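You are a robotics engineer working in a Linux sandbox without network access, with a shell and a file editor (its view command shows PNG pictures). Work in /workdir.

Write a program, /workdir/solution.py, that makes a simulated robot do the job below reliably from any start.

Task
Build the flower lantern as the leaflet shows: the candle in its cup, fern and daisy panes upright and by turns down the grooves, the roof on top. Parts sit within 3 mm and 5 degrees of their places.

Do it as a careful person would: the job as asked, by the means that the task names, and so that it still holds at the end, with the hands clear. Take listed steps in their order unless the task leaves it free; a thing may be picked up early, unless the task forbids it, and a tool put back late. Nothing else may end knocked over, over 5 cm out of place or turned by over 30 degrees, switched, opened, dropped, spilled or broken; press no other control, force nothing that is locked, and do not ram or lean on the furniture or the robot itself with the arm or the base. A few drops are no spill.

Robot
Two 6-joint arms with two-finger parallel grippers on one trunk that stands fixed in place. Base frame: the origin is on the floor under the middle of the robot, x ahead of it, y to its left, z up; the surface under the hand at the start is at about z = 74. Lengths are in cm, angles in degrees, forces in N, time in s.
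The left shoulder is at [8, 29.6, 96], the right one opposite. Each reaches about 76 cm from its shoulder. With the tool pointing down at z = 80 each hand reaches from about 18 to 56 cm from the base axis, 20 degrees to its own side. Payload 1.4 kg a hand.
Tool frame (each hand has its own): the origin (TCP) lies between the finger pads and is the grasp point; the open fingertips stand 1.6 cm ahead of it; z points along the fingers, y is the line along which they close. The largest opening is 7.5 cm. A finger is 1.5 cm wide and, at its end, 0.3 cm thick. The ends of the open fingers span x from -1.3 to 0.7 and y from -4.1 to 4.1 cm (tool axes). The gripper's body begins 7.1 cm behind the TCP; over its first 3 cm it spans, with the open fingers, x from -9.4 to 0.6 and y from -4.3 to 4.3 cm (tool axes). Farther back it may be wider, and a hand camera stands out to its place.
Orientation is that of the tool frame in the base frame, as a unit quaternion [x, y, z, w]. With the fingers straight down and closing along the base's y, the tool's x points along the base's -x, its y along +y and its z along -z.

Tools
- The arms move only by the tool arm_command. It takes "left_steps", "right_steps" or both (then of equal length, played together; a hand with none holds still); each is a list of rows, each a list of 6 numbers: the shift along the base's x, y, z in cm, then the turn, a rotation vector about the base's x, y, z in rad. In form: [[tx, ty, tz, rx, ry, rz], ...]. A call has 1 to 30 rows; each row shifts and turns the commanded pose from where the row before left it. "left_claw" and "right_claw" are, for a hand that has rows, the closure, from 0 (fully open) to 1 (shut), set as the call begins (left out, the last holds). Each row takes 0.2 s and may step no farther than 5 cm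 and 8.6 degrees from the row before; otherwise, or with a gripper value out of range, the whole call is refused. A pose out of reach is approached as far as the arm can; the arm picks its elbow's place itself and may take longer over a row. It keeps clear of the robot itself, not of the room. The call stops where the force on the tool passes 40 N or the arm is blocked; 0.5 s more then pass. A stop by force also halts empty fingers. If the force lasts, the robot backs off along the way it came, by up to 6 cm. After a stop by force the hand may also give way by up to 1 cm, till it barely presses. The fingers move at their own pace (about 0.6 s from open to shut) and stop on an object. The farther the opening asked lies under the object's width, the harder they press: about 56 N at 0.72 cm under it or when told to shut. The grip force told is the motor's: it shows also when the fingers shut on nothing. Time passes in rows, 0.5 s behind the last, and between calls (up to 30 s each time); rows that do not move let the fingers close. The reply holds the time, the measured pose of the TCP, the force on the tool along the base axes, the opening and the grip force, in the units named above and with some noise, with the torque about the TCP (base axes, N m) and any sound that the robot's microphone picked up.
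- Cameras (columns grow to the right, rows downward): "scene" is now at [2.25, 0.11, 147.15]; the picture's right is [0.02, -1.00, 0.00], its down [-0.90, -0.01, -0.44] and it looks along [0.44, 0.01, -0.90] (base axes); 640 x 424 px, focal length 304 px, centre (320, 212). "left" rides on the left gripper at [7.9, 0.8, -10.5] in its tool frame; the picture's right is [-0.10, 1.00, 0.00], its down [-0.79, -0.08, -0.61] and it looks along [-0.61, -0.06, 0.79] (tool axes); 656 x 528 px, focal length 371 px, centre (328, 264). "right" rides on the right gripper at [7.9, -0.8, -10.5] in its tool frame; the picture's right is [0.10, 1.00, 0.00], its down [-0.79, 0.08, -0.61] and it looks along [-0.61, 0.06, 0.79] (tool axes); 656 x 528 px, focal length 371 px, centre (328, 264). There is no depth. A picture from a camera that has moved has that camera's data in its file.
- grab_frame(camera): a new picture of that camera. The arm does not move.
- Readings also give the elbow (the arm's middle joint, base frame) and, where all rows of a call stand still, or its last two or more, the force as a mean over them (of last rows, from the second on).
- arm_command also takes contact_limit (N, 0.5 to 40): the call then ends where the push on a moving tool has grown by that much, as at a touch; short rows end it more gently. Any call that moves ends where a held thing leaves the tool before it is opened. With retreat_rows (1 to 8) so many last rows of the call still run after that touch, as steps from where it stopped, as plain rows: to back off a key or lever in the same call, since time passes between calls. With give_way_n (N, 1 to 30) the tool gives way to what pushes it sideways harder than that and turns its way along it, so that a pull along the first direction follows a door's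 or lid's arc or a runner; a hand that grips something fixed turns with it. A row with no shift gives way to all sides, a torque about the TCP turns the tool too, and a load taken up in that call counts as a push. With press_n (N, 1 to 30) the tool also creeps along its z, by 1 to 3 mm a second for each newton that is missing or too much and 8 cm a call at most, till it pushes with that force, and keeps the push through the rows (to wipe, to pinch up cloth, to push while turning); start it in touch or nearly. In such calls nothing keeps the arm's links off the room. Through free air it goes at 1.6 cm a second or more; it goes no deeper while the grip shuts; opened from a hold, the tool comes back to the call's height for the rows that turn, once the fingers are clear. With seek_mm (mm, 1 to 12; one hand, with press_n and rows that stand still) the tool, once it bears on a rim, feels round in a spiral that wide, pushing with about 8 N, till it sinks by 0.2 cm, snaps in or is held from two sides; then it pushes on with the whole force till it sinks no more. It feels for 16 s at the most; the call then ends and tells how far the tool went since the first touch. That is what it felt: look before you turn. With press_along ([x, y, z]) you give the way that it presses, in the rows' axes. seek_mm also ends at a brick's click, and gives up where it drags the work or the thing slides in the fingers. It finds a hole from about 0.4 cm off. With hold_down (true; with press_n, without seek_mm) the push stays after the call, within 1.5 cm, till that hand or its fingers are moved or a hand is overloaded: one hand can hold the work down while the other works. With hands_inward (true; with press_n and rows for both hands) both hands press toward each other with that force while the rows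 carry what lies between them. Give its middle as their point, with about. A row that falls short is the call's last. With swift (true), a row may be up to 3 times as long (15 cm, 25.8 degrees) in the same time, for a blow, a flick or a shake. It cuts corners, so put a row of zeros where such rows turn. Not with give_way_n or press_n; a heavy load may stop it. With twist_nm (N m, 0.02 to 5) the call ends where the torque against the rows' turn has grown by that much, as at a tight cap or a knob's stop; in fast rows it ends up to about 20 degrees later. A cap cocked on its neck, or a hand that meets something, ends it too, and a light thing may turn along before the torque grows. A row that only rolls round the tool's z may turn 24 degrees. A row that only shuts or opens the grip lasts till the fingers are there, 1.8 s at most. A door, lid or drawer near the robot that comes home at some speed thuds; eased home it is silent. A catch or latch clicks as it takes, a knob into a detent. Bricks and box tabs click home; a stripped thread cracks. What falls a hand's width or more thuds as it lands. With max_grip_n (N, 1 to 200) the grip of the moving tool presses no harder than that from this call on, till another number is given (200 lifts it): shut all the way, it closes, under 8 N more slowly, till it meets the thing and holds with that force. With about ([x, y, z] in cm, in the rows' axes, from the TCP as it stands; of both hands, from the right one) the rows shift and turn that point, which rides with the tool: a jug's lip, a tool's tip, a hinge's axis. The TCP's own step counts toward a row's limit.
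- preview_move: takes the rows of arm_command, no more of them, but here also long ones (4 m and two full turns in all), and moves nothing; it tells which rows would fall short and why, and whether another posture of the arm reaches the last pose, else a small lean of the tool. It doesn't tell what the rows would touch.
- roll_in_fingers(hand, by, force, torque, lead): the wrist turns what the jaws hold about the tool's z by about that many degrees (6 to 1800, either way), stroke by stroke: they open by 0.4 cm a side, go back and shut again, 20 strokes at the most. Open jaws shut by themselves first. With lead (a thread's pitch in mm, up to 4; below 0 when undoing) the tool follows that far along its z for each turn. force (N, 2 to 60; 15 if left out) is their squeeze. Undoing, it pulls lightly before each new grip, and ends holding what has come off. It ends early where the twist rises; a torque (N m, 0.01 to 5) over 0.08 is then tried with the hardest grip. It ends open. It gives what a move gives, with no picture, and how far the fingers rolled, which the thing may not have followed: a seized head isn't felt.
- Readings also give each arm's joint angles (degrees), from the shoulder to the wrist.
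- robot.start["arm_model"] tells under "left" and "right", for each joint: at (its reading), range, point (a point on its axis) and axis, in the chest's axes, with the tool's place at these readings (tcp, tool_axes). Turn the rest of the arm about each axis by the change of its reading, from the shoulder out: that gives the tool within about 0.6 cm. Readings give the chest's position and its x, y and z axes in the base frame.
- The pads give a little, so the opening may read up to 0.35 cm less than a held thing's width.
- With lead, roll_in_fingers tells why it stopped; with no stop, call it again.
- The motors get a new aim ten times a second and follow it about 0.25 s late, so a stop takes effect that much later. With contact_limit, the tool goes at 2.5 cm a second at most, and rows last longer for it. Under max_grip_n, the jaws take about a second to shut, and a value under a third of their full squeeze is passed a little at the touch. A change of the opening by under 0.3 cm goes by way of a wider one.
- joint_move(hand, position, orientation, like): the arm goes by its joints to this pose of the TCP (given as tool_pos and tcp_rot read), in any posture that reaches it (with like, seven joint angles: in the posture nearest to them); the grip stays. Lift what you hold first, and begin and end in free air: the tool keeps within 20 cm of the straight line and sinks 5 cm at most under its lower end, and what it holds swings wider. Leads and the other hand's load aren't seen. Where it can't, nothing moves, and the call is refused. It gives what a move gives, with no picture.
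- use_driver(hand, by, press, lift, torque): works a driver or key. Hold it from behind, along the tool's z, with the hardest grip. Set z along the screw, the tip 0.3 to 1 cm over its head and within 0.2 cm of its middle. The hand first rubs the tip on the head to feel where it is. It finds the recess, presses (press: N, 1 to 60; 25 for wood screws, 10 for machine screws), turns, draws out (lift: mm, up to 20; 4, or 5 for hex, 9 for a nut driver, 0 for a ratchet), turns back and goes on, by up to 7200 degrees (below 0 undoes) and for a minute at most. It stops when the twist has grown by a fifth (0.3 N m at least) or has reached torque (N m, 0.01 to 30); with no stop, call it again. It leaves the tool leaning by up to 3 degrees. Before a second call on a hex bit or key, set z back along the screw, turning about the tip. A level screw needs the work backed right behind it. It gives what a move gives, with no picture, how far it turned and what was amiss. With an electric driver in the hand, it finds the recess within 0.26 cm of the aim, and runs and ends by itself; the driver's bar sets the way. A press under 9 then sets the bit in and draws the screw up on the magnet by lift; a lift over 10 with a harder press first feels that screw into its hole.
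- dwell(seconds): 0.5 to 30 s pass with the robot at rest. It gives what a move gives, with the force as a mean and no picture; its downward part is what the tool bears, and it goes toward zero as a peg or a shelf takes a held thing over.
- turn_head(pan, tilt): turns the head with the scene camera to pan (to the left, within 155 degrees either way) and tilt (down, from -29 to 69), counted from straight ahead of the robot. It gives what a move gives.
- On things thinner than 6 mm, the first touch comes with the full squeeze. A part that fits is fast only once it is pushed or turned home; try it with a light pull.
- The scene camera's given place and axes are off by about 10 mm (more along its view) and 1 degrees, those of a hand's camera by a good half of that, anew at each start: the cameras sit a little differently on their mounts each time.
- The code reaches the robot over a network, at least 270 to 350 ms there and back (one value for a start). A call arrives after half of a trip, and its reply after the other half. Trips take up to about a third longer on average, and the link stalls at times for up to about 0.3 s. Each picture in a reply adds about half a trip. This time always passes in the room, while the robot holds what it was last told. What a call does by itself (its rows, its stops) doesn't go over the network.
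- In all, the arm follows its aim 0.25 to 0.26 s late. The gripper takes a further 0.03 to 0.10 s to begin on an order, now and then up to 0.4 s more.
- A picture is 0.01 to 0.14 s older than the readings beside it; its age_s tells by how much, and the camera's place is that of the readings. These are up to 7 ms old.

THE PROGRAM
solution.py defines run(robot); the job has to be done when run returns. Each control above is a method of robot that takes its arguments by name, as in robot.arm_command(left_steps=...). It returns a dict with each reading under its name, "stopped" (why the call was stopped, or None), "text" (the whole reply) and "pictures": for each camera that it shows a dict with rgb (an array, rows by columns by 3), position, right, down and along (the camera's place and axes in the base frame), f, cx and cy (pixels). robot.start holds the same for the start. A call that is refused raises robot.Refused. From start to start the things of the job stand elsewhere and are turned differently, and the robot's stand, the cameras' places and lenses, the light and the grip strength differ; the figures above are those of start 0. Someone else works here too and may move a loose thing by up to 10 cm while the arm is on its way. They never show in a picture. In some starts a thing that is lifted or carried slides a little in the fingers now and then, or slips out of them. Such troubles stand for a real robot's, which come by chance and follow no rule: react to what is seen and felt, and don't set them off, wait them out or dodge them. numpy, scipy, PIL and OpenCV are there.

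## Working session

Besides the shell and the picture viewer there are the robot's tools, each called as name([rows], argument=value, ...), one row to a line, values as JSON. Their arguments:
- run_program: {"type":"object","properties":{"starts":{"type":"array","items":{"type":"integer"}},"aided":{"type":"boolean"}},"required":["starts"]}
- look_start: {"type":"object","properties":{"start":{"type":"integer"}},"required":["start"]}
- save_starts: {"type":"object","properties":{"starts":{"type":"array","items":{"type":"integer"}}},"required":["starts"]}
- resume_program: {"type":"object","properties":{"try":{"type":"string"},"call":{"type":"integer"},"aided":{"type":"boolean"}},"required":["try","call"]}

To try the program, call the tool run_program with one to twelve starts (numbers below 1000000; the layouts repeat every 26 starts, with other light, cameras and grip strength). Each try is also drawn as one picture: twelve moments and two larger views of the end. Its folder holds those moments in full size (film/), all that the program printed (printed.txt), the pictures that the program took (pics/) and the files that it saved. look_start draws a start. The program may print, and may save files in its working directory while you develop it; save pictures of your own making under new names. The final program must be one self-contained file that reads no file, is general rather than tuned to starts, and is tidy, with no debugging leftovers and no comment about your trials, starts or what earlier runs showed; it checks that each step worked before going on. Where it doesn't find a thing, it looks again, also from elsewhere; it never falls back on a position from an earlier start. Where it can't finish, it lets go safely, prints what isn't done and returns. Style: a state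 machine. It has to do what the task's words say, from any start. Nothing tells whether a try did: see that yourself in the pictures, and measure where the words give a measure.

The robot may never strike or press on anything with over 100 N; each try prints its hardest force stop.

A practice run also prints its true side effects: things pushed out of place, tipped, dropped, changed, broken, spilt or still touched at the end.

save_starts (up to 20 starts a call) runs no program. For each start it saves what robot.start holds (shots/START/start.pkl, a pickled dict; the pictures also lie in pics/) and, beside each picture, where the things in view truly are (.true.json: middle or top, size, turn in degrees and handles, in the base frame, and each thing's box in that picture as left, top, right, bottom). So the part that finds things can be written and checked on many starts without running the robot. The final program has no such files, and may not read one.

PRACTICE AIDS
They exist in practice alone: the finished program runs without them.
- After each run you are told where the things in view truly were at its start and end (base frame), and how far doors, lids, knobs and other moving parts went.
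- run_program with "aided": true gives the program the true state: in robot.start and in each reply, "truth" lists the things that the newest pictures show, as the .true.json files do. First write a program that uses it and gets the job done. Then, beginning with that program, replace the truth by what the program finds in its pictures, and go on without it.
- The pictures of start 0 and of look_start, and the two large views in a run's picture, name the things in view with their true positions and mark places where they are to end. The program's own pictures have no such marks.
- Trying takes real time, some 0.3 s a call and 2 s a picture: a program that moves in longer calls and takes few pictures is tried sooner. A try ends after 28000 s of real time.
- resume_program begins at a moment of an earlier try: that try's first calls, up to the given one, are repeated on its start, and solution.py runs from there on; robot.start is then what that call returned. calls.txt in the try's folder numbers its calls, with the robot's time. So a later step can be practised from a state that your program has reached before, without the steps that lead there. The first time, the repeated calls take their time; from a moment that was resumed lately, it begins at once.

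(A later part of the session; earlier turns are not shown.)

```bash
cd /workdir; cat src/p5_scene.py src/p6_plan.py
```

```text
# ------------------------------------------------------------------------------- scene

class Scene:
    """The parts: what stands where, and finding them in pictures."""

    PERIOD = {"base": 60, "rack": 180, "candle": 12, "roof": 60}
    ENOUGH_EDGES = {"base": 80, "rack": 70, "candle": 25, "roof": 60}

    def __init__(self):
        self.belief = Belief()
        self.pockets = [EITHER_PANE] * 6
        self.grooves = [None] * 6
        self.candle_in = False
        self.roof_on = False
        self.sighting = {}
        self.overviews = []

    def needed(self):
        """The things that the job still has to do with."""
        wanted = {"base": True, "rack": any(self.pockets), "roof": not self.roof_on, "candle": not self.candle_in}
        return [name for name in wanted if wanted[name]]

    def shape(self, name):
        shape = Shape()
        if name == "base":
            shape.add(base_shape()).surround(9.8)
            if self.candle_in:
                shape.hide_behind(candle_shape(), shift(z=PLATE))
            if self.roof_on:
                shape.hide_behind(roof_shape(), shift(z=ROOF_SEAT))
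            for groove, kind in zip(GROOVES, self.grooves):
                if kind:
                    shape.add(pane_shape(kind, 0.05), groove, edges=False)
        elif name == "rack":
            shape.add(rack_shape()).surround(11.5)
            for pocket, kind in zip(POCKETS, self.pockets):
                if kind:
                    shape.add(pane_shape(kind, 0.35), pocket, edges=False)
        else:
            shape.add(candle_shape() if name == "candle" else roof_shape()).surround(3.4 if name == "candle" else 9.8)
        return shape

    def obstacles(self, apart_from=None):
        shape = Shape()
        for name in self.belief.known - {apart_from}:
            shape.hide_behind(self.shape(name), self.belief.place(name))
        return shape

    def as_seen(self, view, name, pose):
        """The thing's shape, with all that may stand between it and the camera."""
        shape = self.shape(name).hide_behind(self.obstacles(name), inverse(self.belief.camera(view) @ pose))
        if view.load:
            shape.hide_behind(view.load[0], inverse(view.mount @ pose) @ view.load[1])
        return shape

    def convincing(self, name, fit, support=0.6, edges=0.6):
        return fit.support > support and fit.tint > 0.6 and fit.count >= edges * self.ENOUGH_EDGES[name]

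    def in_sight(self, view, name):
        pose = self.belief.expect(view, name)[0]
        return len(view.visible_edges(self.as_seen(view, name, pose), pose)[0]) > 1.5 * self.ENOUGH_EDGES[name]

    def track(self, view, name):
        """Looks for a thing near its last place. Tells whether it is there."""
        pose, _, covariance = self.belief.expect(view, name)
        shape = self.as_seen(view, name, pose)
        fit = view.locate(shape, pose, covariance)
        if not self.convincing(name, fit, 0.68):
            nudged = view.locate(shape, pose, covariance + spread([0.8, 0.8, 0], [0, 0, 5 * (name != "candle")]))
            if nudged.support > fit.support + 0.05 and self.convincing(name, nudged):
                fit = nudged
                self.belief.loosen(name, 0.8, 5)
        if not self.convincing(name, fit):
            return False
        self.note(view, name, fit)
        return True

    def search(self, view, name):
        """Looks for a thing all over the picture. Tells whether it was found."""
        table = inverse(self.belief.camera(view)) @ shift(z=TABLE_HEIGHT)
        shape, best = self.shape(name), Fit(table)
        yaws = heading_of(self.belief.place(name)[:3, 0]) + np.arange(6, self.PERIOD[name], 12) - self.PERIOD[name] / 2
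        for x, y, yaw in view.candidates(shape, table, yaws, 6):
            pose = table @ shift(x, y) @ turn("z", yaw)
            covariance = spread([1.2, 1.2, 0.8], [3.5, 3.5, 9])
            seen = self.as_seen(view, name, pose)
            fit = view.refine(seen, pose, covariance, view.align(seen, pose, covariance))
            if self.convincing(name, fit, 0.68, 1) and fit.support * fit.tint > best.support * best.tint:
                best = fit
            if best.support * best.tint > 0.68:
                break
        if not best.count:
            return False
        self.belief.put(name, self.belief.camera(view) @ best.pose)
        self.note(view, name, best)
        return True

    def note(self, view, name, fit):
        self.belief.learn(view, name, fit)
        self.sighting[name] = view, fit.pose

    def seen_at(self, name):
        """The thing's pose as its last picture shows it; true to that arm's model near that spot."""
        view, pose = self.sighting[name]
        return self.belief.camera(view) @ pose

    def shows_part(self, view, name, part, pose):
        """The fit of a part that should be in this pose on a thing just tracked."""
        prior = self.sighting[name][1] @ pose
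        shape = Shape().add(part).hide_behind(self.shape(name), inverse(pose))
        return view.locate(shape, prior, spread([0.1, 0.1, 0.3], 1))

    def sort_panes(self):
        """Tells ferns from daisies by their colours, as far as the rack's last picture shows them."""
        view, pose = self.sighting["rack"]
        solids = self.as_seen(view, "rack", pose).solids
        for k in (k for k in range(6) if self.pockets[k] == EITHER_PANE):
            pane = Shape().add(pane_shape(EITHER_PANE, 0.35), POCKETS[k])
            pane.solids = solids
            points, _ = view.visible_patches(pane, pose)
            fern, daisy = view.colours_at(carry(pose, points))[[FERN, DAISY]].sum(1)
            if max(fern, daisy) > max(3, 4 * min(fern, daisy)):
                self.pockets[k] = FERN if fern > daisy else DAISY

    def bare_table(self, points):
        """Whether the overviews show table under these points, where no known thing hides them."""
        solids = self.obstacles().solids
        seen, bare = np.zeros((2, len(points)), bool)
        for view in self.overviews:
            camera = self.belief.camera(view)
            placed = carry(inverse(camera), points)
            shown = view.shows(placed) & ~hidden(camera[:3, 3], points, solids)
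            seen |= shown
            bare[shown] |= view.colours_at(placed[shown])[TABLE] > 0.5
        return (seen & ~bare).sum() <= 1


# ---------------------------------------------------------------------------- planning

@dataclass(eq=False)
class Part:
    """How one sort of part is gripped and set down."""

    shape: Shape
    width: float        # between the pads
    opening: float      # of the fingers as they come down over it
    grips: list         # tool poses in the part's frame, the best first
    above: float        # this far over the grip the fingertips clear the part
    mouth: float        # how far over its seat the part enters what guides it
    play: tuple         # how far off it may be there, along its x and y


def grips_at(point, tilts, headings=(0,)):
    return [tool_at(point, heading, tilt) for tilt in tilts for heading in headings]


CANDLE = Part(candle_shape(), 2 * CANDLE_RADIUS, 6.2, grips_at((0, 0, 4.1), (23, 26, 20, 29)), 4.6, 0.8, (0.09, 0.09))
PANE = Part(held_pane_shape(), PANE_THICKNESS, 3.0, grips_at((-0.9, 0, 9.0), (5, 10, 0, 15, -5, 20, 25)),
            3.4, POST_TOP - PLATE, (0.09, 0.055))
ROOF = Part(roof_shape(), 2 * KNOB_RADIUS, 5.5, grips_at((0, 0, 4.8), (10, 15, 5, 20, 25, 30, 35), (0, 20, 40)),
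            3.0, POST_TOP - ROOF_SEAT, (0.09, 0.09))
BASE = Part(base_shape(), 2 * POST_RADIUS, 4.0,
            grips_at((POST_CIRCLE, 0, POST_TOP - 0.9), (15, 20, 10, 25, 5, 30, 0), (90, -90)), 3.4, 0, (1, 1))

HALF_TURNS = [turn("z", 0), turn("z", 180)]
SIXTH_TURNS = [turn("z", 60 * k) for k in range(6)]
USABLE, SAFE, EASY = 1.0, 3.0, 6.0      # margins to the joint limits, in degrees


@dataclass(eq=False)
class Transfer:
    """One part's way, by one arm, from where it stands to its seat."""

    part: Part
    arm: Arm
    grip: np.ndarray
    source: str                 # the thing that it is taken from, or the part itself
    pickup: np.ndarray          # the part's pose on that thing
    pocket: int
    margin: float               # to the joint limits; below 0 where the hand has no room
    merit: float
    seat: np.ndarray = None     # the part's pose on the base; for the base, its new pose on the table
    groove: int = None


def worth(transfers):
    return min((min(plan.margin, SAFE) for plan in transfers), default=SAFE), sum(plan.merit for plan in transfers)


class Planner:
    """Chooses arms, grips and places that are within reach and clear of the other things."""

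    def __init__(self, scene, arms):
        self.scene, self.arms = scene, arms

    @staticmethod
    def rate(arm, tool, rise, opening, solids):
        """The margin and the merit of a tool pose that is come to from this far above."""
        margin, room = min(EASY, arm.margin(tool), arm.margin(shift(z=rise) @ tool)), 0.7
        if solids and margin > USABLE:
            points = carry(tool, hand_points(opening))
            room = min(room, clearance(points, solids), np.hypot(*points[:, :2].T).min() - 11)
        if room < 0.15:
            return -10.0, -20.0
        return margin, margin + 5 * room - abs(arm.joints_at(tool)[5]) / 100

    def pickups(self, part, source, poses, pocket=None):
        """For each arm and grip, the best way to take the part in one of these poses."""
        thing, solids = self.scene.belief.place(source), self.scene.obstacles().solids
        plans = []
        for arm, (rank, grip) in itertools.product(self.arms.values(), enumerate(part.grips)):
            options = [(*self.rate(arm, thing @ pose @ grip, part.above + 3, part.opening, solids), pose)
                       for pose in poses]
            margin, merit, pose = max(options, key=lambda option: option[1])
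            plans.append(Transfer(part, arm, grip, source, pose, pocket, margin, merit - 2 * rank / len(part.grips)))
        return [plan for plan in plans if plan.margin > USABLE] or [max(plans, key=lambda plan: plan.merit)]

    def all_pickups(self):
        """The ways to take each part that is still to come, under its name or its pocket's number."""
        scene = self.scene
        pickups = {k: self.pickups(PANE, "rack", [POCKETS[k] @ half for half in HALF_TURNS], k)
                   for k in range(6) if scene.pockets[k]}
        if not scene.candle_in:
            pickups["candle"] = self.pickups(CANDLE, "candle", [turn("z", 20 * k) for k in range(18)])
        if not scene.roof_on:
            pickups["roof"] = self.pickups(ROOF, "roof", SIXTH_TURNS)
        return pickups

    def best_seat(self, base, plan, groove, solids):
        """The best way round for the part to sit on the base, as (margin, merit, seat)."""
        part = plan.part
        if part is PANE:
            seats = [GROOVES[groove] @ half for half in HALF_TURNS]
        elif part is CANDLE:
            seats = [sixth @ turn("z", 30) @ shift(z=PLATE) for sixth in SIXTH_TURNS]
        else:
            seats = [sixth @ shift(z=ROOF_SEAT) for sixth in SIXTH_TURNS]
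        rise = POST_TOP + 1.0 - seats[0][2, 3]
        return max(((*self.rate(plan.arm, shift(z=0.2) @ base @ seat @ plan.grip, rise, part.width + 1.0, solids), seat)
                    for seat in seats), key=lambda option: option[1])

    def schedule(self, base, pickups, thorough=True):
        """The best transfers for all that is left, in the leaflet's order, with the base at this pose."""
        scene, seats = self.scene, {}
        solids = thorough and scene.obstacles("base").hide_behind(scene.shape("base"), base).solids

        @cache
        def best(source, groove=None):
            plans = []
            for plan in pickups[source]:
                key = plan.arm, id(plan.grip), groove
                if key not in seats:
                    seats[key] = self.best_seat(base, plan, groove, solids)
                margin, merit, seat = seats[key]
                plans.append(replace(plan, margin=min(margin, plan.margin), merit=merit + plan.merit,
                                     seat=seat, groove=groove))
            return max(plans, key=lambda plan: worth([plan]))

        def panes_for(kinds):
            plans = []
            for kind in (FERN, DAISY):
                pockets = [k for k in range(6) if scene.pockets[k] == kind]
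                grooves = [k for k in range(6) if kinds[k] == kind and not scene.grooves[k]]
                plans += max(([best(*pair) for pair in zip(pockets, order)]
                              for order in itertools.permutations(grooves)), key=worth)
            return plans

        patterns = [kinds for kinds in ([FERN, DAISY] * 3, [DAISY, FERN] * 3)
                    if all(placed in (None, kind) for placed, kind in zip(scene.grooves, kinds))]
        return ([best("candle")] if "candle" in pickups else []) + max(map(panes_for, patterns), key=worth) + (
            [best("roof")] if "roof" in pickups else [])

    def base_move(self, pickups):
        """The shortest move of the base that brings all that is to come within easy reach."""
        base, others = self.scene.belief.place("base"), self.scene.obstacles("base").solids
        foot = np.vstack([ring(6, 8.3, 0), ring(6, 7.2, 0) @ turn("z", 30)[:3, :3]])
        outline = np.vstack([foot + UP, ring(6, 7.6, 10)])
        gap = min(1.0, clearance(carry(base, outline), others))
        moves = [(max(0, math.hypot(x, y) - 4.6) + math.hypot(x, y) / 2 + abs(yaw) / 12, shift(x, y) @ base @ turn("z", yaw))
                 for x in np.arange(-15, 4, 1.5) for y in np.arange(-15, 16, 1.5) for yaw in range(-24, 25, 12)]
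        options = []
        for cost, goal in sorted(moves, key=lambda move: move[0]):
            if options and cost > options[0][0] + 2:
                break
            if any(clearance(carry(blend(base, goal, share), outline), others) < gap for share in (1, 0.7, 0.4)):
                continue
            for thorough in (False, True):
                margin = min(plan.margin for plan in self.schedule(goal, pickups, thorough))
                if margin < SAFE + 0.8:
                    break
            else:
                plan = self.scene.bare_table(carry(goal, 1.1 * foot)) and self.base_grip(goal)
                if plan:
                    options.append((cost, margin, plan))
                    if margin >= EASY:
                        break
        return max(options, key=lambda option: option[1] - option[0])[2] if options else None

    def base_grip(self, goal):
        """How to take the base by a post and set it down at the goal."""
        base, own = self.scene.belief.place("base"), self.scene.shape("base").solids
        others, plans = self.scene.obstacles("base").solids, []
        for arm, sixth, (rank, grip) in itertools.product(self.arms.values(), SIXTH_TURNS, enumerate(BASE.grips)):
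            if clearance(carry(sixth @ grip, hand_points(BASE.opening)), own) > 0.15:
                margin, merit = min(self.rate(arm, pose @ sixth @ grip, BASE.above + 3, BASE.opening, others)
                                    for pose in (base, goal))
                plans.append(Transfer(BASE, arm, grip, "base", sixth, None, margin, merit - 0.15 * rank, goal @ sixth))
        return max((plan for plan in plans if plan.margin > USABLE), key=lambda plan: plan.merit, default=None)

    @staticmethod
    def viewpoint(arm, point, distance, lowest, swing=0.0, tilt=15.0):
        """A tool pose from which the camera has the point above the fingertips."""
        options = []
        sight = arm.mount[:3, 3] + distance * np.array([-0.34, 0, 0.94])
        straight = heading_of(np.subtract(point[:2], (6, 30 * SIDE[arm.hand])))
        for aside, lean in itertools.product(range(-45, 46, 15), range(-10, 56, 5)):
            tool = tool_at(point, straight + swing + aside, lean) @ shift(*-sight)
            tool[2, 3] = max(tool[2, 3], lowest)
            body = np.hypot(*carry(tool, hand_points(7.5))[:, :2].T).min()
            merit = min(arm.margin(tool), 4) + min(body, 13) - abs(aside) / 30 - abs(lean - tilt) / 15
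            options.append((merit, tool))
        return arm.eased(max(options, key=lambda option: option[0])[1])
```

```bash
cd /workdir; cat src/p7_job.py
```

```text
# ----------------------------------------------------------------------- state machine

CLEAR = 88.0        # what the hand carries, or its fingertips, pass over the things at this height
LOOKOUTS = [(28, 18, 0), (30, 16, -35), (34, 24, 10), (24, 14, -10), (38, 10, -20), (26, 30, 20)]
NAMES = {FERN: "fern pane", DAISY: "daisy pane"}


class Job:
    """Each state does one step, checks it, and returns the next state."""

    def __init__(self, robot):
        self.robot = robot
        self.scene = Scene()
        self.belief = self.scene.belief
        self.arms = {hand: Arm(robot, hand, self.belief) for hand in SIDE}
        self.planner = Planner(self.scene, self.arms)
        self.busy = None            # the arm that is over the work; the other is parked
        self.plan = None
        self.setbacks = 0
        self.trouble = None

    def run(self):
        state = self.wake
        while state:
            state = state()

    # --- helpers

    def height_for(self, arm):
        lowest = -carry(arm.load[1], [0, 0, 0]) @ arm.load[1][:3, 2] if arm.load else 2.2
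        return CLEAR + lowest + 5 * self.scene.roof_on

    def go(self, arm, goal):
        if self.busy not in (None, arm):
            self.park(self.busy)
        self.busy = arm
        return arm.travel(arm.eased(goal), self.height_for(arm))

    def park(self, arm):
        side = SIDE[arm.hand]
        arm.travel(arm.eased(tool_at((21, 45 * side, 103), 30 * side, 15)), self.height_for(arm) + 4)

    def look_at(self, arm, name, distance=30.0, **options):
        point = carry(self.belief.place(name), [0, 0, 4])
        self.go(arm, self.planner.viewpoint(arm, point, distance, self.height_for(arm) + 3, **options))
        return arm.look()

    def arms_by_nearness(self, name):
        y = self.belief.place(name)[1, 3]
        return sorted(self.arms.values(), key=lambda arm: -SIDE[arm.hand] * y)

    def setback(self, trouble, state):
        print(f"{trouble}; trying again")
        self.setbacks += 1
        self.trouble = trouble
        return state if self.setbacks <= 25 else self.give_up

    def lost(self, name):
        self.belief.known.discard(name)
        return self.setback(f"the {name} is not where it was", self.survey)

    def take_stock(self, view):
        """Follows the known things that a picture shows, and searches it for the others."""
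        scene = self.scene
        for name in scene.needed():
            if name in self.belief.known and scene.in_sight(view, name):
                scene.track(view, name)
            elif name not in self.belief.known and (name != "candle" or len(self.belief.known)):
                scene.search(view, name)
        scene.overviews = scene.overviews[-7:] + [view]

    def missing(self):
        return [name for name in self.scene.needed() if name not in self.belief.known]

    # --- finding the parts

    def wake(self):
        for arm in sorted(self.arms.values(), key=lambda arm: SIDE[arm.hand] * arm.tool[1, 3]):
            found = arm.calibrate(self.robot.start["pictures"][arm.hand])
            self.park(arm)
            if not (found or arm.calibrate()):
                self.trouble = f"the {arm.hand} camera does not show its fingers"
                return self.give_up
        return self.survey

    def survey(self):
        for (x, y, heading), arm in itertools.product(LOOKOUTS, self.arms.values()):
            if not self.missing():
                break
            side = SIDE[arm.hand]
            self.go(arm, tool_at((x, y * side, 102), heading * side, 12))
            self.take_stock(arm.look())
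        if self.missing():
            self.trouble = f"the {self.missing()[0]} is nowhere to be seen"
            return self.give_up
        return self.sort_panes if EITHER_PANE in self.scene.pockets else self.choose

    def sort_panes(self):
        """Looks at the base from two sides with each arm, and at the rack until every pane is told."""
        scene = self.scene
        scene.sort_panes()
        for arm in self.arms_by_nearness("rack")[::-1]:
            for swing in (-25, 25):
                self.take_stock(self.look_at(arm, "base", swing=swing))
                scene.sort_panes()
        for swing, tilt in ((0, 25), (35, 25), (-35, 25), (60, 15), (-60, 15), (0, 40)):
            if EITHER_PANE in scene.pockets:
                self.take_stock(self.look_at(self.busy, "rack", swing=swing, tilt=tilt))
                scene.sort_panes()
        if scene.pockets.count(FERN) == scene.pockets.count(DAISY) == 3:
            return self.choose
        scene.pockets = [EITHER_PANE] * 6
        self.setbacks += 8
        return self.lost("rack")

    # --- moving one part

    def choose(self):
        pickups = self.planner.all_pickups()
        if not pickups:
            return self.finish
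        plans = self.planner.schedule(self.belief.place("base"), pickups)
        self.plan = plans[0]
        if worth(plans[:1] if self.plan.part is CANDLE else plans)[0] < SAFE:
            self.plan = self.planner.base_move(pickups) or self.plan
        if self.plan.margin < USABLE:
            self.belief.known.discard(self.plan.source)
            self.setbacks += 5
            return self.setback(f"the {self.plan.source} or its seat is out of reach", self.survey)
        return self.approach

    def grip_pose(self):
        return self.scene.seen_at(self.plan.source) @ self.plan.pickup @ self.plan.grip

    def approach(self):
        plan, scene = self.plan, self.scene
        arm, above = plan.arm, plan.part.above
        arm.open_to(plan.part.opening)
        self.go(arm, shift(z=above + 3.5) @ self.belief.place(plan.source) @ plan.pickup @ plan.grip)
        if not scene.track(arm.look(), plan.source):
            return self.lost(plan.source)
        for _ in range(3):
            arm.move(shift(z=above) @ self.grip_pose())
            if not scene.track(arm.look(), plan.source):
                return self.lost(plan.source)
            if np.linalg.norm((arm.tool - self.grip_pose())[:2, 3]) < 0.5:
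                return self.grasp
        return self.setback("the hand does not come to rest over the part", self.choose)

    def grasp(self):
        plan, goal = self.plan, self.grip_pose()
        arm, part = plan.arm, plan.part
        if arm.move(shift(z=1) @ goal, 1) and arm.move(goal, 0.5) and self.scene.track(arm.look(), plan.source):
            off = to_twist(inverse(self.grip_pose()) @ arm.tool)
            if np.linalg.norm(off[:3]) < 0.5:
                arm.open_to(0)
                if abs(arm.opening + 0.12 - part.width) < min(0.3, 0.45 * part.width):
                    arm.take(part.shape, inverse(plan.grip @ from_twist(off * [1, 0, 1, 0, 1, 0])))
                    return self.shift_base if part is BASE else self.lift
        arm.open_to(part.opening)
        arm.move(arm.eased(shift(z=part.above + 3) @ arm.tool))
        return self.setback("the grip missed", self.choose)

    def holding(self):
        return self.plan.arm.opening > 0.4 * self.plan.part.width

    def shift_base(self):
        plan = self.plan
        arm, goal = plan.arm, plan.seat @ inverse(plan.arm.load[1])
        unloaded = arm.sag.copy()
        for pose in (shift(z=3) @ arm.tool, shift(z=3) @ goal, shift(z=2) @ goal):
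            if not (arm.move(pose, 0.6) and self.holding()):
                break
        else:
            arm.sag = unloaded
            arm.move(shift(z=0.1) @ goal, 0.2, touching=True)
        self.belief.put("base", arm.tool @ arm.load[1] @ inverse(plan.pickup), 0.6, 4)
        self.let_go()
        if not self.scene.track(self.look_at(arm, "base"), "base"):
            return self.lost("base")
        return self.choose

    def let_go(self):
        arm, part = self.plan.arm, self.plan.part
        arm.open_to(part.width + (1.0 if part is CANDLE else 1.8))
        arm.load = None
        arm.move(arm.eased(shift(z=max(part.above + 2.5, CLEAR + 2 - arm.tool[2, 3])) @ arm.tool))

    def lift(self):
        plan = self.plan
        arm = plan.arm
        if plan.part is PANE:
            self.kind, self.scene.pockets[plan.pocket] = self.scene.pockets[plan.pocket], None
        else:
            self.belief.known.discard(plan.source)
        arm.move(shift(z=2.5) @ arm.tool, 0.8)
        return self.carry if self.holding() else self.dropped

    def seat_pose(self, height, bias=(0, 0)):
        """The tool's pose with the part this high over its seat."""
        return self.scene.seen_at("base") @ self.plan.seat @ shift(*bias, height) @ inverse(self.plan.arm.load[1])

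    def off_seat(self):
        """The part's pose, seen from its seat."""
        arm = self.plan.arm
        return inverse(self.scene.seen_at("base") @ self.plan.seat) @ arm.tool @ arm.load[1]

    def watch(self):
        """Measures how the part sits in the fingers, and where the base is."""
        arm = self.plan.arm
        view = arm.look()
        arm.check_load(view, self.scene.obstacles())
        view.load = arm.load
        return self.scene.track(view, "base")

    def carry(self):
        plan = self.plan
        arm = plan.arm
        over = shift(z=POST_TOP + 2.3 - plan.seat[2, 3]) @ self.belief.place("base") @ plan.seat @ inverse(arm.load[1])
        if plan.part is ROOF:
            over = max((over @ shift(y=13 * side) for side in (-1, 1)), key=arm.margin)
        self.go(arm, over)
        if not self.holding():
            return self.dropped
        if not self.watch():
            self.trouble = "base lost"
            return self.give_up
        if plan.part is ROOF:
            arm.move(self.seat_pose(2.5))
        if plan.part is CANDLE:
            for height in (8.5, 3.5):
                arm.move(self.seat_pose(height), 1)
                self.watch()
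        return self.enter

    def enter(self):
        plan = self.plan
        arm, part, sag = plan.arm, plan.part, plan.arm.sag.copy()
        for bias in [(0, 0), (0, 0), (0, 1), (0, -1), (1, 0), (-1, 0), (0, 0), (1, 1), (-1, -1), (1, -1), (-1, 1)]:
            bias = 1.6 * np.multiply(bias, part.play)
            for height in (1.0, 0.55):
                arm.move(self.seat_pose(part.mouth + height, bias), 0.2)
            for _ in range(3):
                arm.move(self.seat_pose(part.mouth + 0.3, bias), 0.2)
                if not self.holding():
                    return self.dropped
                if part is ROOF:
                    break
                self.watch()
                if (abs(self.off_seat()[:2, 3] - bias) < 1.3 * np.array(part.play)).all():
                    break
            arm.move(self.seat_pose(part.mouth - 0.7, bias), 0.15, touching=True)
            if self.off_seat()[2, 3] < part.mouth - 0.3:
                return self.lower
            arm.sag = sag.copy()
            arm.move(self.seat_pose(part.mouth + 1.6, bias), 1)
        self.trouble = "does not go in"
        return self.give_up

    def lower(self):
        plan = self.plan
        arm, part = plan.arm, plan.part
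        if part is PANE:
            self.watch()
        for height in (6.8, 3.6, 0.25) if part is PANE else (-0.1,):
            arm.move(self.seat_pose(height), 1 if part is PANE else 0.15, touching=True)
            if self.off_seat()[2, 3] > height + 0.6:
                self.trouble = "jams"
                return self.give_up
        self.let_go()
        return self.verify

    def verify(self):
        plan, scene = self.plan, self.scene
        if plan.part is PANE:
            scene.grooves[plan.groove] = self.kind
        elif plan.part is CANDLE:
            scene.candle_in = True
        else:
            scene.roof_on = True
        self.belief.loosen("base", 0.2, 1)
        view = self.look_at(plan.arm, "base", tilt=25) if plan.part is ROOF else plan.arm.look()
        if not scene.track(view, "base"):
            return self.lost("base")
        scene.shows_part(view, "base", plan.part.shape, plan.seat)
        return self.choose

    def dropped(self):
        self.trouble = "dropped"
        self.plan.arm.load = None
        return self.give_up

    def finish(self):
        self.park(self.busy)
        print("The lantern is built.")

    def give_up(self):
        print(f"Not done: {self.trouble}")


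def run(robot):
    Job(robot).run()
```

```bash
cd /workdir; for f in dev/build.py dev/mk.sh dev/devlog.py dev/ed.py dev/ovl.py dev/tl.py dev/show.py dev/t7.py dev/m12.py; do echo "=== $f"; cat $f; done; echo; echo === solution; cat solution.py | tail -60
```

```text
=== dev/build.py
import glob,sys
parts=sorted(glob.glob('/workdir/src/p*.py'))
src=''.join(open(p).read() for p in parts)
open('/workdir/dev/lib.py','w').write(src)
if 'final' in sys.argv: open('/workdir/solution.py','w').write(src.rstrip()+'\n')
=== dev/mk.sh
#!/bin/bash
# dev build: solution.py runs lib through the logging wrapper
cd /workdir && python3 dev/build.py && cat > solution.py <<'F'
import sys; sys.path.append('/workdir/dev')
import devlog
def run(robot):
    devlog.run(robot)
F
python3 -c "
import sys;sys.path.insert(0,'/workdir/dev');import devlog"
=== dev/devlog.py
"""Dev only: wraps lib to log fits, states and truth."""
import lib,pickle,cv2,numpy as np,os,time,sys,json
from tl import draw
TR=[];N=[0];T0=time.time();LAST={}
def LOG(tag,view,name,fit,prior,shape,cov=None):
    N[0]+=1;os.makedirs('ov',exist_ok=True)
    d=lib.to_twist(lib.inverse(prior)@fit.pose)*[10,10,10,57.3,57.3,57.3]
    print(f'  [{N[0]}] {tag} {view.hand[0]} {name} s{fit.support:.2f} t{fit.tint:.2f} n{fit.count}',' '.join(f'{x:.1f}' for x in d))
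    cv2.imwrite(f'ov/{N[0]:03d}.jpg',draw(view,[(shape,fit.pose)],2)[:,:,::-1],[1,85])
    pickle.dump(dict(tag=tag,name=name,png=cv2.imencode('.png',view.rgb)[1],covered=np.packbits(view.covered),hand=view.hand,joints=view.joints,mount=view.mount,pose=fit.pose,prior=prior,cov=cov,support=fit.support,
        shape=shape.__dict__,truth=LAST.get('truth')),open(f'ov/{N[0]:03d}.pkl','wb'))
_locate=lib.View.locate
def locate(self,shape,prior,cov,*a,**k):
    fit=_locate(self,shape,prior,cov,*a,**k);f=sys._getframe(1)
    LOG(f.f_code.co_name,self,f.f_locals.get('name',''),fit,prior,shape,cov);return fit
lib.View.locate=locate
_search=lib.Scene.search
def search(self,view,name,*a,**k):
    ok=_search(self,view,name,*a,**k)
    if ok: LOG('search',view,name,LAST['fit'],LAST['fit'].pose,self.shape(name))
    else: print('  search',view.hand[0],name,'none')
    return ok
lib.Scene.search=search
def wrapload(name):
    f=getattr(lib.Arm,name)
    def g(self,*a):
        old=self.load[1] if self.load else a[1];V=[];rf=lib.View.refine
        def refine(v,*x,**k): fit=rf(v,*x,**k);V.append((v,fit));return fit
        lib.View.refine=refine
        try: r=f(self,*a)
        finally: lib.View.refine=rf
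        now=lib.inverse(self.mount)@self.load[1];v,fit=min(V,key=lambda o:abs(o[1].pose-now).sum())
        LOG(name,v,'',fit,lib.inverse(self.mount)@old,self.load[0],self.gripped);return r
    setattr(lib.Arm,name,g)
wrapload('take');wrapload('check_load')
_note=lib.Scene.note
def note(self,view,name,fit): LAST['fit']=fit;return _note(self,view,name,fit)
lib.Scene.note=note
_off=lib.Job.off_seat
def off(self):
    E=_off(self);d=lib.to_twist(E)*[10,10,10,57.3,57.3,57.3]
    print(f'   off {sys._getframe(1).f_code.co_name}',' '.join(f'{x:.1f}' for x in d),'F',self.plan.arm.force.round(0),'w',self.plan.arm.opening);return E
lib.Job.off_seat=off
def short(t): return f"{t['name']} {t['centre']} y{t['yaw']} t{t['tilt']}"
class Spy:
    def __init__(s,r): s.r=r;s.start=r.start;s.Refused=r.Refused;s.seen={};s.n=0;s.clock=0;s.see(r.start,True)
    def see(s,rep,quiet=False):
        T=rep.get('truth')
        if isinstance(T,dict): T=T.get('things',[t for v in T.values() if isinstance(v,list) for t in v])
        if not T: return
        LAST['truth']=T
        for t in T:
            if not any(w in t['name'] for w in('pane','lantern','candle')): continue
            old=s.seen.setdefault(t['name'],[])
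            key=np.array([*t['centre'],t['tilt']/10])
            if not any(abs(key-o).max()<.15 for o in old):
                if not quiet: print('    TRUE',short(t))
                old.append(key)
    def __getattr__(s,name):
        def call(**k):
            rep=getattr(s.r,name)(**k);s.n+=1;s.clock=rep.get('clock',s.clock)
            if rep.get('stopped'): print('    STOP',s.n,rep['stopped'])
            for line in rep.get('text','').split('\n'):
                if any(w in line.lower() for w in('sound','thud','click','microphone','heard')): print('    SOUND',s.n,line[:160])
            s.see(rep)
            if name=='arm_command' and 'truth' in rep:
                h='left' if 'left_steps' in k else 'right';TR.append((s.n,s.clock,h,rep[h+'_tool_pos'],rep[h+'_tcp_rot'],rep[h+'_grip_width'],rep[h+'_contact_force'],LAST.get('truth')));pickle.dump(TR,open('trace.pkl','wb'))
            return rep
        return call
def run(robot):
    import traceback
    out=sys.stdout;sys.stdout=open('log.txt','w',buffering=1)
    try: run2(robot)
    except Exception: traceback.print_exc(file=sys.stdout);print(traceback.format_exc()[-600:],file=out)
    finally:
        sys.stdout=out
        for l in open('log.txt'):
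            if l[0].isalpha() and not l.split()[0].isupper() and not l.startswith('offsets'): print(l.rstrip()[:100])
def run2(robot):
    spy=Spy(robot);job=lib.Job(spy);state=job.wake
    while state:
        if state.__name__=='approach':
            p=job.plan;print(f"PLAN {p.source} {p.arm.hand} pocket {p.pocket} groove {p.groove} tilt {lib.lean_of(p.grip@lib.turn('x',180)):.0f} margin {p.margin:.1f}")
        print(f'{state.__name__.upper()} call {spy.n} t{spy.clock:.0f} real{time.time()-T0:.0f}',flush=True)
        state=state()
    print('offsets',job.belief.mean[:18].round(1),'setbacks',job.setbacks)
=== dev/ed.py
def ed(p,*pairs):
    p='/workdir/'+p;s=open(p).read()
    for a,b in zip(pairs[::2],pairs[1::2]):
        assert s.count(a)==1,(p,s.count(a),a)
        s=s.replace(a,b)
    open(p,'w').write(s)
def cut(p,start,end,new):
    """replace from start (inclusive) up to end (exclusive)"""
    p='/workdir/'+p;s=open(p).read()
    assert s.count(start)==1,(s.count(start),start)
    i=s.index(start);j=s.index(end,i+1) if end else len(s)
    open(p,'w').write(s[:i]+new+s[j:])
=== dev/ovl.py
from tl import *
def load(run,k):
    d=pickle.load(open(f'/workdir/runs/{run}/ov/{k:03d}.pkl','rb'))
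    v=View(dict(rgb=cv2.imdecode(d['png'],1),f=371.2,cx=328,cy=264),d['mount'])
    v.covered=np.unpackbits(d['covered']).reshape(528,656);v.hand=d['hand'];v.joints=d['joints'];v.load=None
    sh=Shape();sh.__dict__.update(d['shape']);d['shape']=sh
    return v,d
def fits(run,tag):
    import re
    return [(int(m[1]),m[2]) for m in re.finditer(r'\[(\d+)\] '+tag+r' (.*)',open(f'/workdir/runs/{run}/'+('log.txt' if __import__('os').path.exists(f'/workdir/runs/{run}/log.txt') else 'printed.txt')).read())]
=== dev/tl.py
from lib import *
import pickle,json,time
from show import sheet
np.set_printoptions(precision=2,suppress=True,linewidth=200)
def campose(p): return frame(Rotation.from_matrix(np.array([p['right'],p['down'],p['along']]).T).as_matrix(),p['position'])
def readpose(r,h): return frame(Rotation.from_quat(r[h+'_tcp_rot']).as_matrix(),r[h+'_tool_pos'])
def draw(v,items,z=1):
    im=cv2.resize(v.rgb,None,fx=z,fy=z,interpolation=cv2.INTER_CUBIC)
    for sh,M in items:
        P,n=v.visible_edges(sh,M)
        if not len(P): continue
        uv=v.project(carry(M,P));_,w=v.nearest_edges(uv,n,1.0)
        for p,ww in zip(uv,w): cv2.circle(im,tuple((((p+.5)*z-.5)*16).astype(int).tolist()),14,(0,255,0) if ww>.4 else (255,0,0),-1,cv2.LINE_AA,4)
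    return im
def tpose(t): return shift(*t['centre'][:2],74)@turn('z',t['yaw'])
=== dev/show.py
import pickle,sys,numpy as np,cv2
def sheet(ims,cols,path,scale=1.0,labels=None):
    ims=[cv2.resize(np.ascontiguousarray(i),None,fx=scale,fy=scale,interpolation=cv2.INTER_AREA if scale<1 else cv2.INTER_CUBIC) for i in ims]
    h=max(i.shape[0] for i in ims);w=max(i.shape[1] for i in ims)
    W=np.zeros((h*((len(ims)+cols-1)//cols),w*cols,3),np.uint8)
    for k,i in enumerate(ims):
        i=i.copy(); cv2.putText(i,str(labels[k] if labels else k),(3,14),0,0.5,(255,255,0),1,cv2.LINE_AA)
        W[h*(k//cols):h*(k//cols)+i.shape[0],w*(k%cols):w*(k%cols)+i.shape[1]]=i
    cv2.imwrite(path,W[:,:,::-1])
if __name__=='__main__':
    L=pickle.load(open(sys.argv[1],'rb'))
    sheet([l['pic']['rgb'] for l in L],7,'/tmp/a.png',0.36)
=== dev/t7.py
from tl import *
import sys
class R: pass
def setup(s):
    r=R();r.start=pickle.load(open(f'/workdir/shots/{s}/start.pkl','rb'))
    T=[t for c in('scene','left','right') for t in json.load(open(f'/workdir/shots/{s}/pics/000_{c}.true.json'))['things']]
    g=lambda n:([t for t in T if t['name']==n]+[None])[0]
    sc=Scene();B=sc.belief;arms={h:Arm(r,h,B) for h in SIDE};pl=Planner(sc,arms)
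    P=list({tuple(t['centre']):t for t in T if t['name'].endswith('pane')}.values())
    rk=g('pane stand') or dict(centre=np.mean([p['centre'] for p in P],0),yaw=P[0]['yaw'])
    for n,t in(('base',g('lantern base')),('rack',rk),('candle',g('battery candle')),('roof',g('lantern roof'))): B.put(n,tpose(t))
    sc.pockets=[FERN if min(P,key=lambda p:np.hypot(*(p['centre'][:2]-(B.place('rack')@k)[:2,3])))['name'][0]=='f' else DAISY for k in POCKETS]
    return sc,arms,pl
d=lambda p:f"{p.arm.hand[0]}{math.degrees(math.atan2(math.hypot(*p.grip[:2,2])*np.sign(p.grip[0,2]+1e-3*(p.part is not PANE)*99),-p.grip[2,2])):.0f}/{p.margin:.0f}/{p.merit:.0f}"
if __name__=='__main__':
  for s in range(int(sys.argv[1]),26,2):
    sc,arms,pl=setup(s);B=sc.belief;t0=time.time()
    S=pl.schedule(B.place('base'),pl.all_pickups())
    line=f'{s:2d} c '+d(S[0]);B.known.discard('candle');sc.candle_in=True
    G=pl.all_pickups();S=pl.schedule(B.place('base'),G);e=min(p.margin for p in S);line+=f' e{e:.0f}'
    if e<SAFE:
        m=pl.base_move(G)
        if m is None: line+=' NOMOVE'
        else:
            goal=m.seat@inverse(m.pickup)
            line+=f" move {m.arm.hand[0]} {(goal-B.place('base'))[:2,3]} {heading_of((inverse(B.place('base'))@goal)[:3,0]):.0f}";B.put('base',goal);S=pl.schedule(goal,G)
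    print(line,*map(d,S),f'{time.time()-t0:.0f}s',flush=True)
=== dev/m12.py
from tl import *
from scipy.optimize import least_squares
def sim(aim,q0,s,f,w):
    # play operator with creep share w
    out=[]
    for a,q in zip(aim,q0):
        e=a-s-q;out.append(q+(e-np.clip(e,-f,f))+w*np.clip(e,-f,f))
    return np.array(out)
for st in(4,9,1):
    for h,pos,rec in pickle.load(open(f'../runs/012_start{st}/fr.pkl','rb')):
        A,J1,J2=(np.array([r[i] for r in rec]) for i in range(3));line=f'{st} {h[0]} {pos[0]} '
        for j in range(6):
            r=least_squares(lambda p:sim(A[1:,j],J2[:-1,j],*p)-J1[1:,j],[np.mean(A[:,j]-J1[:,j]),.3,.0])
            line+=f'| {r.x[0]:5.2f} f{r.x[1]:.2f} w{r.x[2]:.1f} e{r.fun.std():.2f}'
        print(line)
h,pos,rec=pickle.load(open(f'../runs/012_start4/fr.pkl','rb'))[5]
A,J1,J2=(np.array([r[i] for r in rec]) for i in range(3))
print(np.abs(J2-J1)[::9].max(0))
for j in(0,1):
  print('d aim',np.diff(A[:,j])[:22]);print('d q  ',(J1[1:,j]-J2[:-1,j])[:22]);print('res  ',(A-J1)[1:23,j])

=== solution
import sys; sys.path.append('/workdir/dev')
from tl import *
def run(robot):
    B=Belief();arms={h:Arm(robot,h,B) for h in SIDE};D=[];rng=np.random.default_rng(1)
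    for h in sorted(SIDE,key=lambda h:SIDE[h]*arms[h].tool[1,3]): arms[h].travel(tool_at([30,40*SIDE[h],103],20*SIDE[h],15),100)
    for h,a in arms.items():
        sd=SIDE[h]
        for pos,hd,t in(([28,20,94],-20,5),([36,6,94],-40,15),([40,-3,93],-30,25)):
            a.travel(tool_at(np.array(pos)*[1,sd,1],hd*sd,t),94);q0=a.aim.copy();rec=[]
            for i in range(45):
                step=rng.choice([.1,.2,.4,.8,1.2],6)*np.sign(rng.normal(size=6)+(q0-a.aim)/1.5);new=a.aim+step
                p0,p1=forward(h,a.aim),forward(h,new);row=np.r_[p1[:3,3]-p0[:3,3],to_twist(p1@inverse(p0))[3:]]/3
                a.command([row.tolist()]*3);a.aim=new;j1=a.joints.copy()
                if i%9==0: a.read(robot.dwell(seconds=2))
                rec.append((new,j1,a.joints.copy()))
            D.append((h,pos,rec))
        a.travel(tool_at([30,40*sd,103],20*sd,15),100)
    pickle.dump(D,open('fr.pkl','wb'))
    a=arms['left'];a.travel(tool_at([22,14,96],0,20),96)
    for rows in([[0,0,-2,0,0,0]]*6,[[0,0,0,0,0,0]]*2,[[0,0,2,0,0,0]]*6):
        r=robot.arm_command(left_steps=rows);print(r['left_tool_pos'],r['stopped'],[l[:330] for l in r['text'].split('\n') if not l.startswith(('left_','right_','chest','clock','head'))])
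```

View /workdir/start0/pics/000_scene.png

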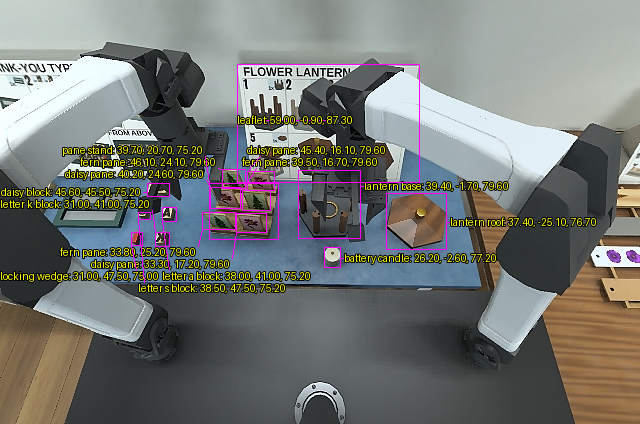

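```bash
cd /workdir; ls runs/011_start9 runs/011_start9/film | head -40; sed -n 1,140p runs/011_start9/log.txt | cut -c1-150
```

```text
runs/011_start9:
calls.txt
film
film.png
log.txt
ov
pics
printed.txt
solution.py
trace.pkl

runs/011_start9/film:
00_0s.png
01_57s.png
02_83s.png
03_129s.png
04_167s.png
05_236s.png
06_296s.png
07_413s.png
08_523s.png
09_722s.png
10_853s.png
11_954s.png
WAKE call 0 t0 real0
    TRUE pane stand [40.0, 17.6, 75.2] y-84.0 t0
SURVEY call 2 t7 real7
  [1] search l base s0.82 t0.94 n511 0.0 0.0 0.0 0.0 0.0 0.0
  [2] search l rack s0.83 t0.89 n198 0.0 0.0 0.0 0.0 0.0 0.0
  search l roof none
  search l candle none
  [3] track r base s0.91 t0.94 n579 11.8 -2.6 -0.6 -1.6 -0.9 3.1
  [4] track r rack s0.82 t0.88 n193 0.1 2.2 0.4 0.3 0.0 -0.2
  [5] search r roof s0.89 t0.98 n188 0.0 0.0 0.0 0.0 0.0 0.0
  search r candle none
  [6] track l base s0.83 t0.94 n508 -1.7 -1.7 0.8 -0.2 0.4 -0.1
  [7] track l rack s0.85 t0.85 n222 1.3 1.5 0.6 0.3 -0.1 -0.0
  [8] track l roof s0.90 t0.93 n113 -2.5 0.3 1.0 -0.0 0.2 -0.0
  [9] search l candle s0.81 t0.93 n57 0.0 0.0 0.0 0.0 0.0 0.0
SORT_PANES call 10 t34 real57
  [10] track r base s0.87 t0.92 n579 0.6 3.4 0.6 0.4 -0.3 0.1
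  [11] track r rack s0.82 t0.77 n233 -1.3 1.9 1.6 0.4 0.2 0.0
  [12] track r roof s0.85 t0.97 n96 0.4 1.0 -0.9 0.1 0.0 0.1
  [13] track r base s0.82 t0.93 n629 -2.6 0.8 -0.9 0.4 0.3 -0.2
  [14] track r rack s0.83 t0.80 n164 0.6 0.7 0.8 -0.1 0.2 -0.4
  [15] track l base s0.79 t0.97 n642 -1.5 -2.0 2.1 -0.4 0.3 0.0
  [16] track l roof s0.88 t0.97 n176 -1.8 -0.7 2.1 -0.2 0.2 -0.1
  [17] track l candle s0.81 t0.91 n58 -0.7 -3.5 3.0 -0.4 0.1 0.1
  [18] track l base s0.81 t0.98 n582 1.4 0.4 0.2 -0.1 -0.1 0.1
  [19] track l roof s0.86 t0.98 n189 0.6 0.8 0.9 0.0 -0.1 -0.0
  [20] track l candle s0.79 t0.93 n57 -0.1 -1.4 0.7 0.0 0.0 -0.0
CHOOSE call 20 t60 real100
PLAN candle left pocket None groove None tilt 23 margin 6.0
APPROACH call 20 t60 real106
  [21] track l candle s0.86 t0.88 n57 -0.9 -3.2 3.0 -0.3 0.0 0.0
  [22] track l candle s0.84 t0.78 n57 -1.1 -1.4 1.5 -0.2 0.1 -0.0
GRASP call 25 t70 real121
  [23] track l candle s0.75 t0.74 n57 -0.5 0.3 0.5 -0.1 0.0 -0.1
  [24] take l  s0.76 t0.57 n36 0.2 0.0 1.4 -0.2 -0.1 -0.0
LIFT call 30 t77 real135
    TRUE battery candle [25.4, -19.4, 78.5] y119.0 t1
CARRY call 31 t79 real138
    TRUE battery candle [38.8, -6.8, 91.1] y115.0 t0
  [25] check_load l  s0.79 t0.32 n37 -0.3 0.0 0.4 0.0 -0.5 -0.0
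  [26] track l base s0.80 t0.97 n346 2.9 1.6 -2.4 -0.0 0.1 0.4
    TRUE battery candle [39.3, -7.0, 87.5] y114.0 t0
  [27] check_load l  s0.85 t0.34 n37 0.0 -0.0 -0.0 0.0 0.0 -0.0
  [28] track l base s0.82 t0.99 n342 0.3 1.0 -2.6 -0.0 0.2 0.2
    TRUE battery candle [39.2, -6.8, 81.9] y115.0 t1
  [29] check_load l  s0.85 t0.33 n37 0.1 -0.0 -0.3 0.0 0.3 0.0
  [30] track l base s0.75 t0.96 n310 -1.1 0.3 -1.5 -0.1 -0.0 0.1
ENTER call 37 t91 real171
    TRUE battery candle [39.1, -6.8, 80.3] y115.0 t0
    TRUE battery candle [39.0, -6.6, 79.8] y115.0 t0
    TRUE battery candle [39.0, -6.6, 79.5] y115.0 t0
  [31] check_load l  s0.80 t0.21 n37 -0.1 0.0 0.2 -0.1 -0.1 -0.0
  [32] track l base s0.67 t0.98 n222 -1.3 -0.3 -0.9 -0.1 0.0 -0.0
  [33] track l base s0.67 t0.98 n222 -1.3 -0.3 -0.9 -0.1 0.0 -0.0
   off enter -1.5 0.1 10.3 -0.0 0.1 -0.1 F [-2.  2.  0.] w 3.61
  [34] check_load l  s0.80 t0.21 n37 0.0 0.0 -0.0 0.0 -0.0 0.0
  [35] track l base s0.65 t0.94 n232 -1.9 -0.3 -0.6 -0.1 0.0 -0.0
  [36] track l base s0.65 t0.94 n232 -1.9 -0.3 -0.6 -0.1 0.0 -0.0
   off enter 0.0 0.4 9.8 0.0 0.1 -0.1 F [-0.  1.  0.] w 3.61
    TRUE battery candle [39.1, -6.8, 78.7] y115.0 t0
   off enter 0.2 -0.6 2.2 -0.1 -0.0 0.1 F [ 1. -1.  2.] w 3.61
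LOWER call 44 t109 real206
   off lower 0.1 0.0 0.8 -0.1 -0.0 0.1 F [ 0. -1.  1.] w 3.61
VERIFY call 47 t114 real213
  [37] track l base s0.81 t0.98 n396 -0.3 -0.8 0.4 -0.2 -0.0 -0.0
  [38] shows_part l base s0.83 t0.37 n57 0.9 0.8 1.4 -0.1 -0.3 0.2
CHOOSE call 48 t114 real216
PLAN base left pocket None groove None tilt 15 margin 6.0
APPROACH call 48 t114 real229
  [39] track l base s0.83 t0.96 n371 -0.1 -0.3 -0.0 -0.1 0.1 0.0
  [40] track l base s0.81 t0.93 n345 0.8 0.0 -0.4 -0.1 0.1 0.1
GRASP call 53 t125 real244
  [41] track l base s0.75 t0.90 n333 0.5 0.2 -0.3 -0.2 0.2 0.1
  [42] take l  s0.72 t0.73 n336 -0.5 -0.5 1.0 -0.1 0.3 0.3
SHIFT_BASE call 58 t132 real271
    TRUE lantern base [37.7, -5.8, 80.2] y-98.0 t4
    TRUE battery candle [37.7, -5.9, 79.1] y114.0 t4
    TRUE lantern base [35.2, -5.0, 81.1] y-97.0 t3
    TRUE battery candle [35.2, -5.1, 80.1] y115.0 t3
    TRUE lantern base [35.5, -5.0, 81.2] y-97.0 t1
    TRUE battery candle [35.6, -5.1, 80.2] y115.0 t1
    TRUE lantern base [34.5, -4.5, 79.8] y-97.0 t1
    TRUE battery candle [34.6, -4.6, 78.8] y115.0 t1
    TRUE lantern base [34.4, -4.5, 79.6] y-97.0 t0
    TRUE battery candle [34.5, -4.6, 78.6] y115.0 t0
  [43] track l base s0.82 t0.96 n528 2.1 -1.5 -0.0 0.0 -0.1 0.9
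CHOOSE call 66 t152 real1011
PLAN rack left pocket 0 groove 1 tilt 5 margin 6.0
APPROACH call 66 t152 real1012
  [44] track l rack s0.81 t0.76 n275 -3.2 -0.9 -0.7 -0.1 0.4 0.1
  [45] track l rack s0.78 t0.77 n268 -1.2 -0.9 -1.0 -0.3 0.2 -0.0
GRASP call 71 t166 real1035
  [46] track l rack s0.74 t0.74 n236 0.1 -1.1 -0.8 -0.2 0.1 -0.2
    TRUE fern pane [33.5, 20.9, 79.6] y-84.0 t0
  [47] take l  s0.75 t0.00 n118 -2.3 -0.3 1.4 -0.3 0.6 -0.5
LIFT call 76 t177 real1058
    TRUE fern pane [33.3, 21.1, 81.9] y-85.0 t0
    TRUE daisy pane [34.2, 13.0, 79.6] y-84.0 t0
    TRUE fern pane [40.4, 13.6, 79.6] y-84.0 t0
    TRUE daisy pane [39.6, 21.6, 79.6] y-84.0 t0
CARRY call 77 t182 real1064
    TRUE fern pane [32.5, 0.9, 92.8] y24.0 t1
  [48] check_load l  s0.76 t0.00 n115 2.4 0.2 -0.8 0.3 -0.8 -0.0
  [49] track l base s0.81 t0.90 n531 -3.1 2.2 -0.3 0.2 -0.0 -0.5
ENTER call 79 t188 real1080
    TRUE fern pane [32.3, 0.6, 91.0] y24.0 t0
    TRUE fern pane [32.3, 0.6, 90.7] y24.0 t0
    TRUE fern pane [32.3, 0.6, 90.5] y24.0 t0
  [50] check_load l  s0.74 t0.00 n116 0.3 0.1 -0.9 -0.0 0.2 0.4
  [51] track l base s0.78 t0.94 n559 -1.8 0.9 0.3 0.0 0.1 -0.2
   off enter 1.3 -1.8 101.6 0.1 0.1 0.2 F [ 2. -1.  0.] w 0.31
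    TRUE fern pane [32.1, 0.7, 90.3] y23.0 t1
  [52] check_load l  s0.75 t0.00 n116 -1.4 0.1 0.6 0.0 0.4 -0.1
  [53] track l base s0.80 t0.93 n559 -1.7 -0.0 0.4 0.0 0.1 -0.2
   off enter -1.5 0.7 99.7 0.4 0.6 0.0 F [ 2. -1. -0.] w 0.31
  [54] check_load l  s0.75 t0.00 n116 1.4 -0.1 -0.7 0.1 -0.4 -0.0
  [55] track l base s0.80 t0.95 n559 -0.2 0.5 0.0 0.1 -0.0 -0.1
   off enter -0.1 0.8 100.6 0.3 -0.2 0.0 F [ 2. -2.  0.] w 0.31
    TRUE fern pane [32.0, 0.7, 89.7] y23.0 t0
   off enter 1.1 -0.1 93.3 -0.3 -0.1 -0.3 F [ 1. -1.  0.] w 0.31
LOWER call 88 t216 real1133
  [56] check_load l  s0.74 t0.00 n100 -2.8 0.1 1.6 -0.1 0.7 0.0
  [57] track l base s0.78 t0.95 n560 1.5 0.8 -0.0 0.0 0.1 0.2
    TRUE fern pane [32.2, 0.7, 87.1] y23.0 t0
   off lower -1.0 -0.0 68.3 -0.2 0.2 -0.2 F [-2.  1.  0.] w 0.31
    TRUE fern pane [32.2, 0.7, 84.0] y23.0 t0
   off lower -1.2 -0.4 37.4 -0.1 0.3 -0.2 F [ 0. -1. -1.] w 0.31
    TRUE fern pane [32.2, 0.7, 80.7] y23.0 t0
   off lower -1.4 -0.3 3.9 -0.2 0.3 -0.1 F [-0.  0.  1.] w 0.31
    TRUE fern pane [32.2, 0.7, 80.4] y23.0 t0
VERIFY call 94 t238 real1178
  [58] track l base s0.79 t0.92 n554 1.1 0.4 0.5 0.0 -0.0 0.2
  [59] shows_part l base s0.92 t0.00 n57 0.1 -0.4 0.5 -0.0 0.1 0.1
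CHOOSE call 95 t238 real1182
PLAN rack left pocket 3 groove 5 tilt 20 margin 6.0
APPROACH call 95 t238 real1182
  [60] track l rack s0.86 t0.74 n76 -0.4 2.0 -0.4 0.0 0.1 0.1
  [61] track l rack s0.85 t0.73 n116 -0.2 0.9 -0.5 0.1 0.0 0.1
GRASP call 100 t254 real1204
  [62] track l rack s0.80 t0.75 n135 0.3 0.0 -0.8 0.1 -0.1 0.1
```

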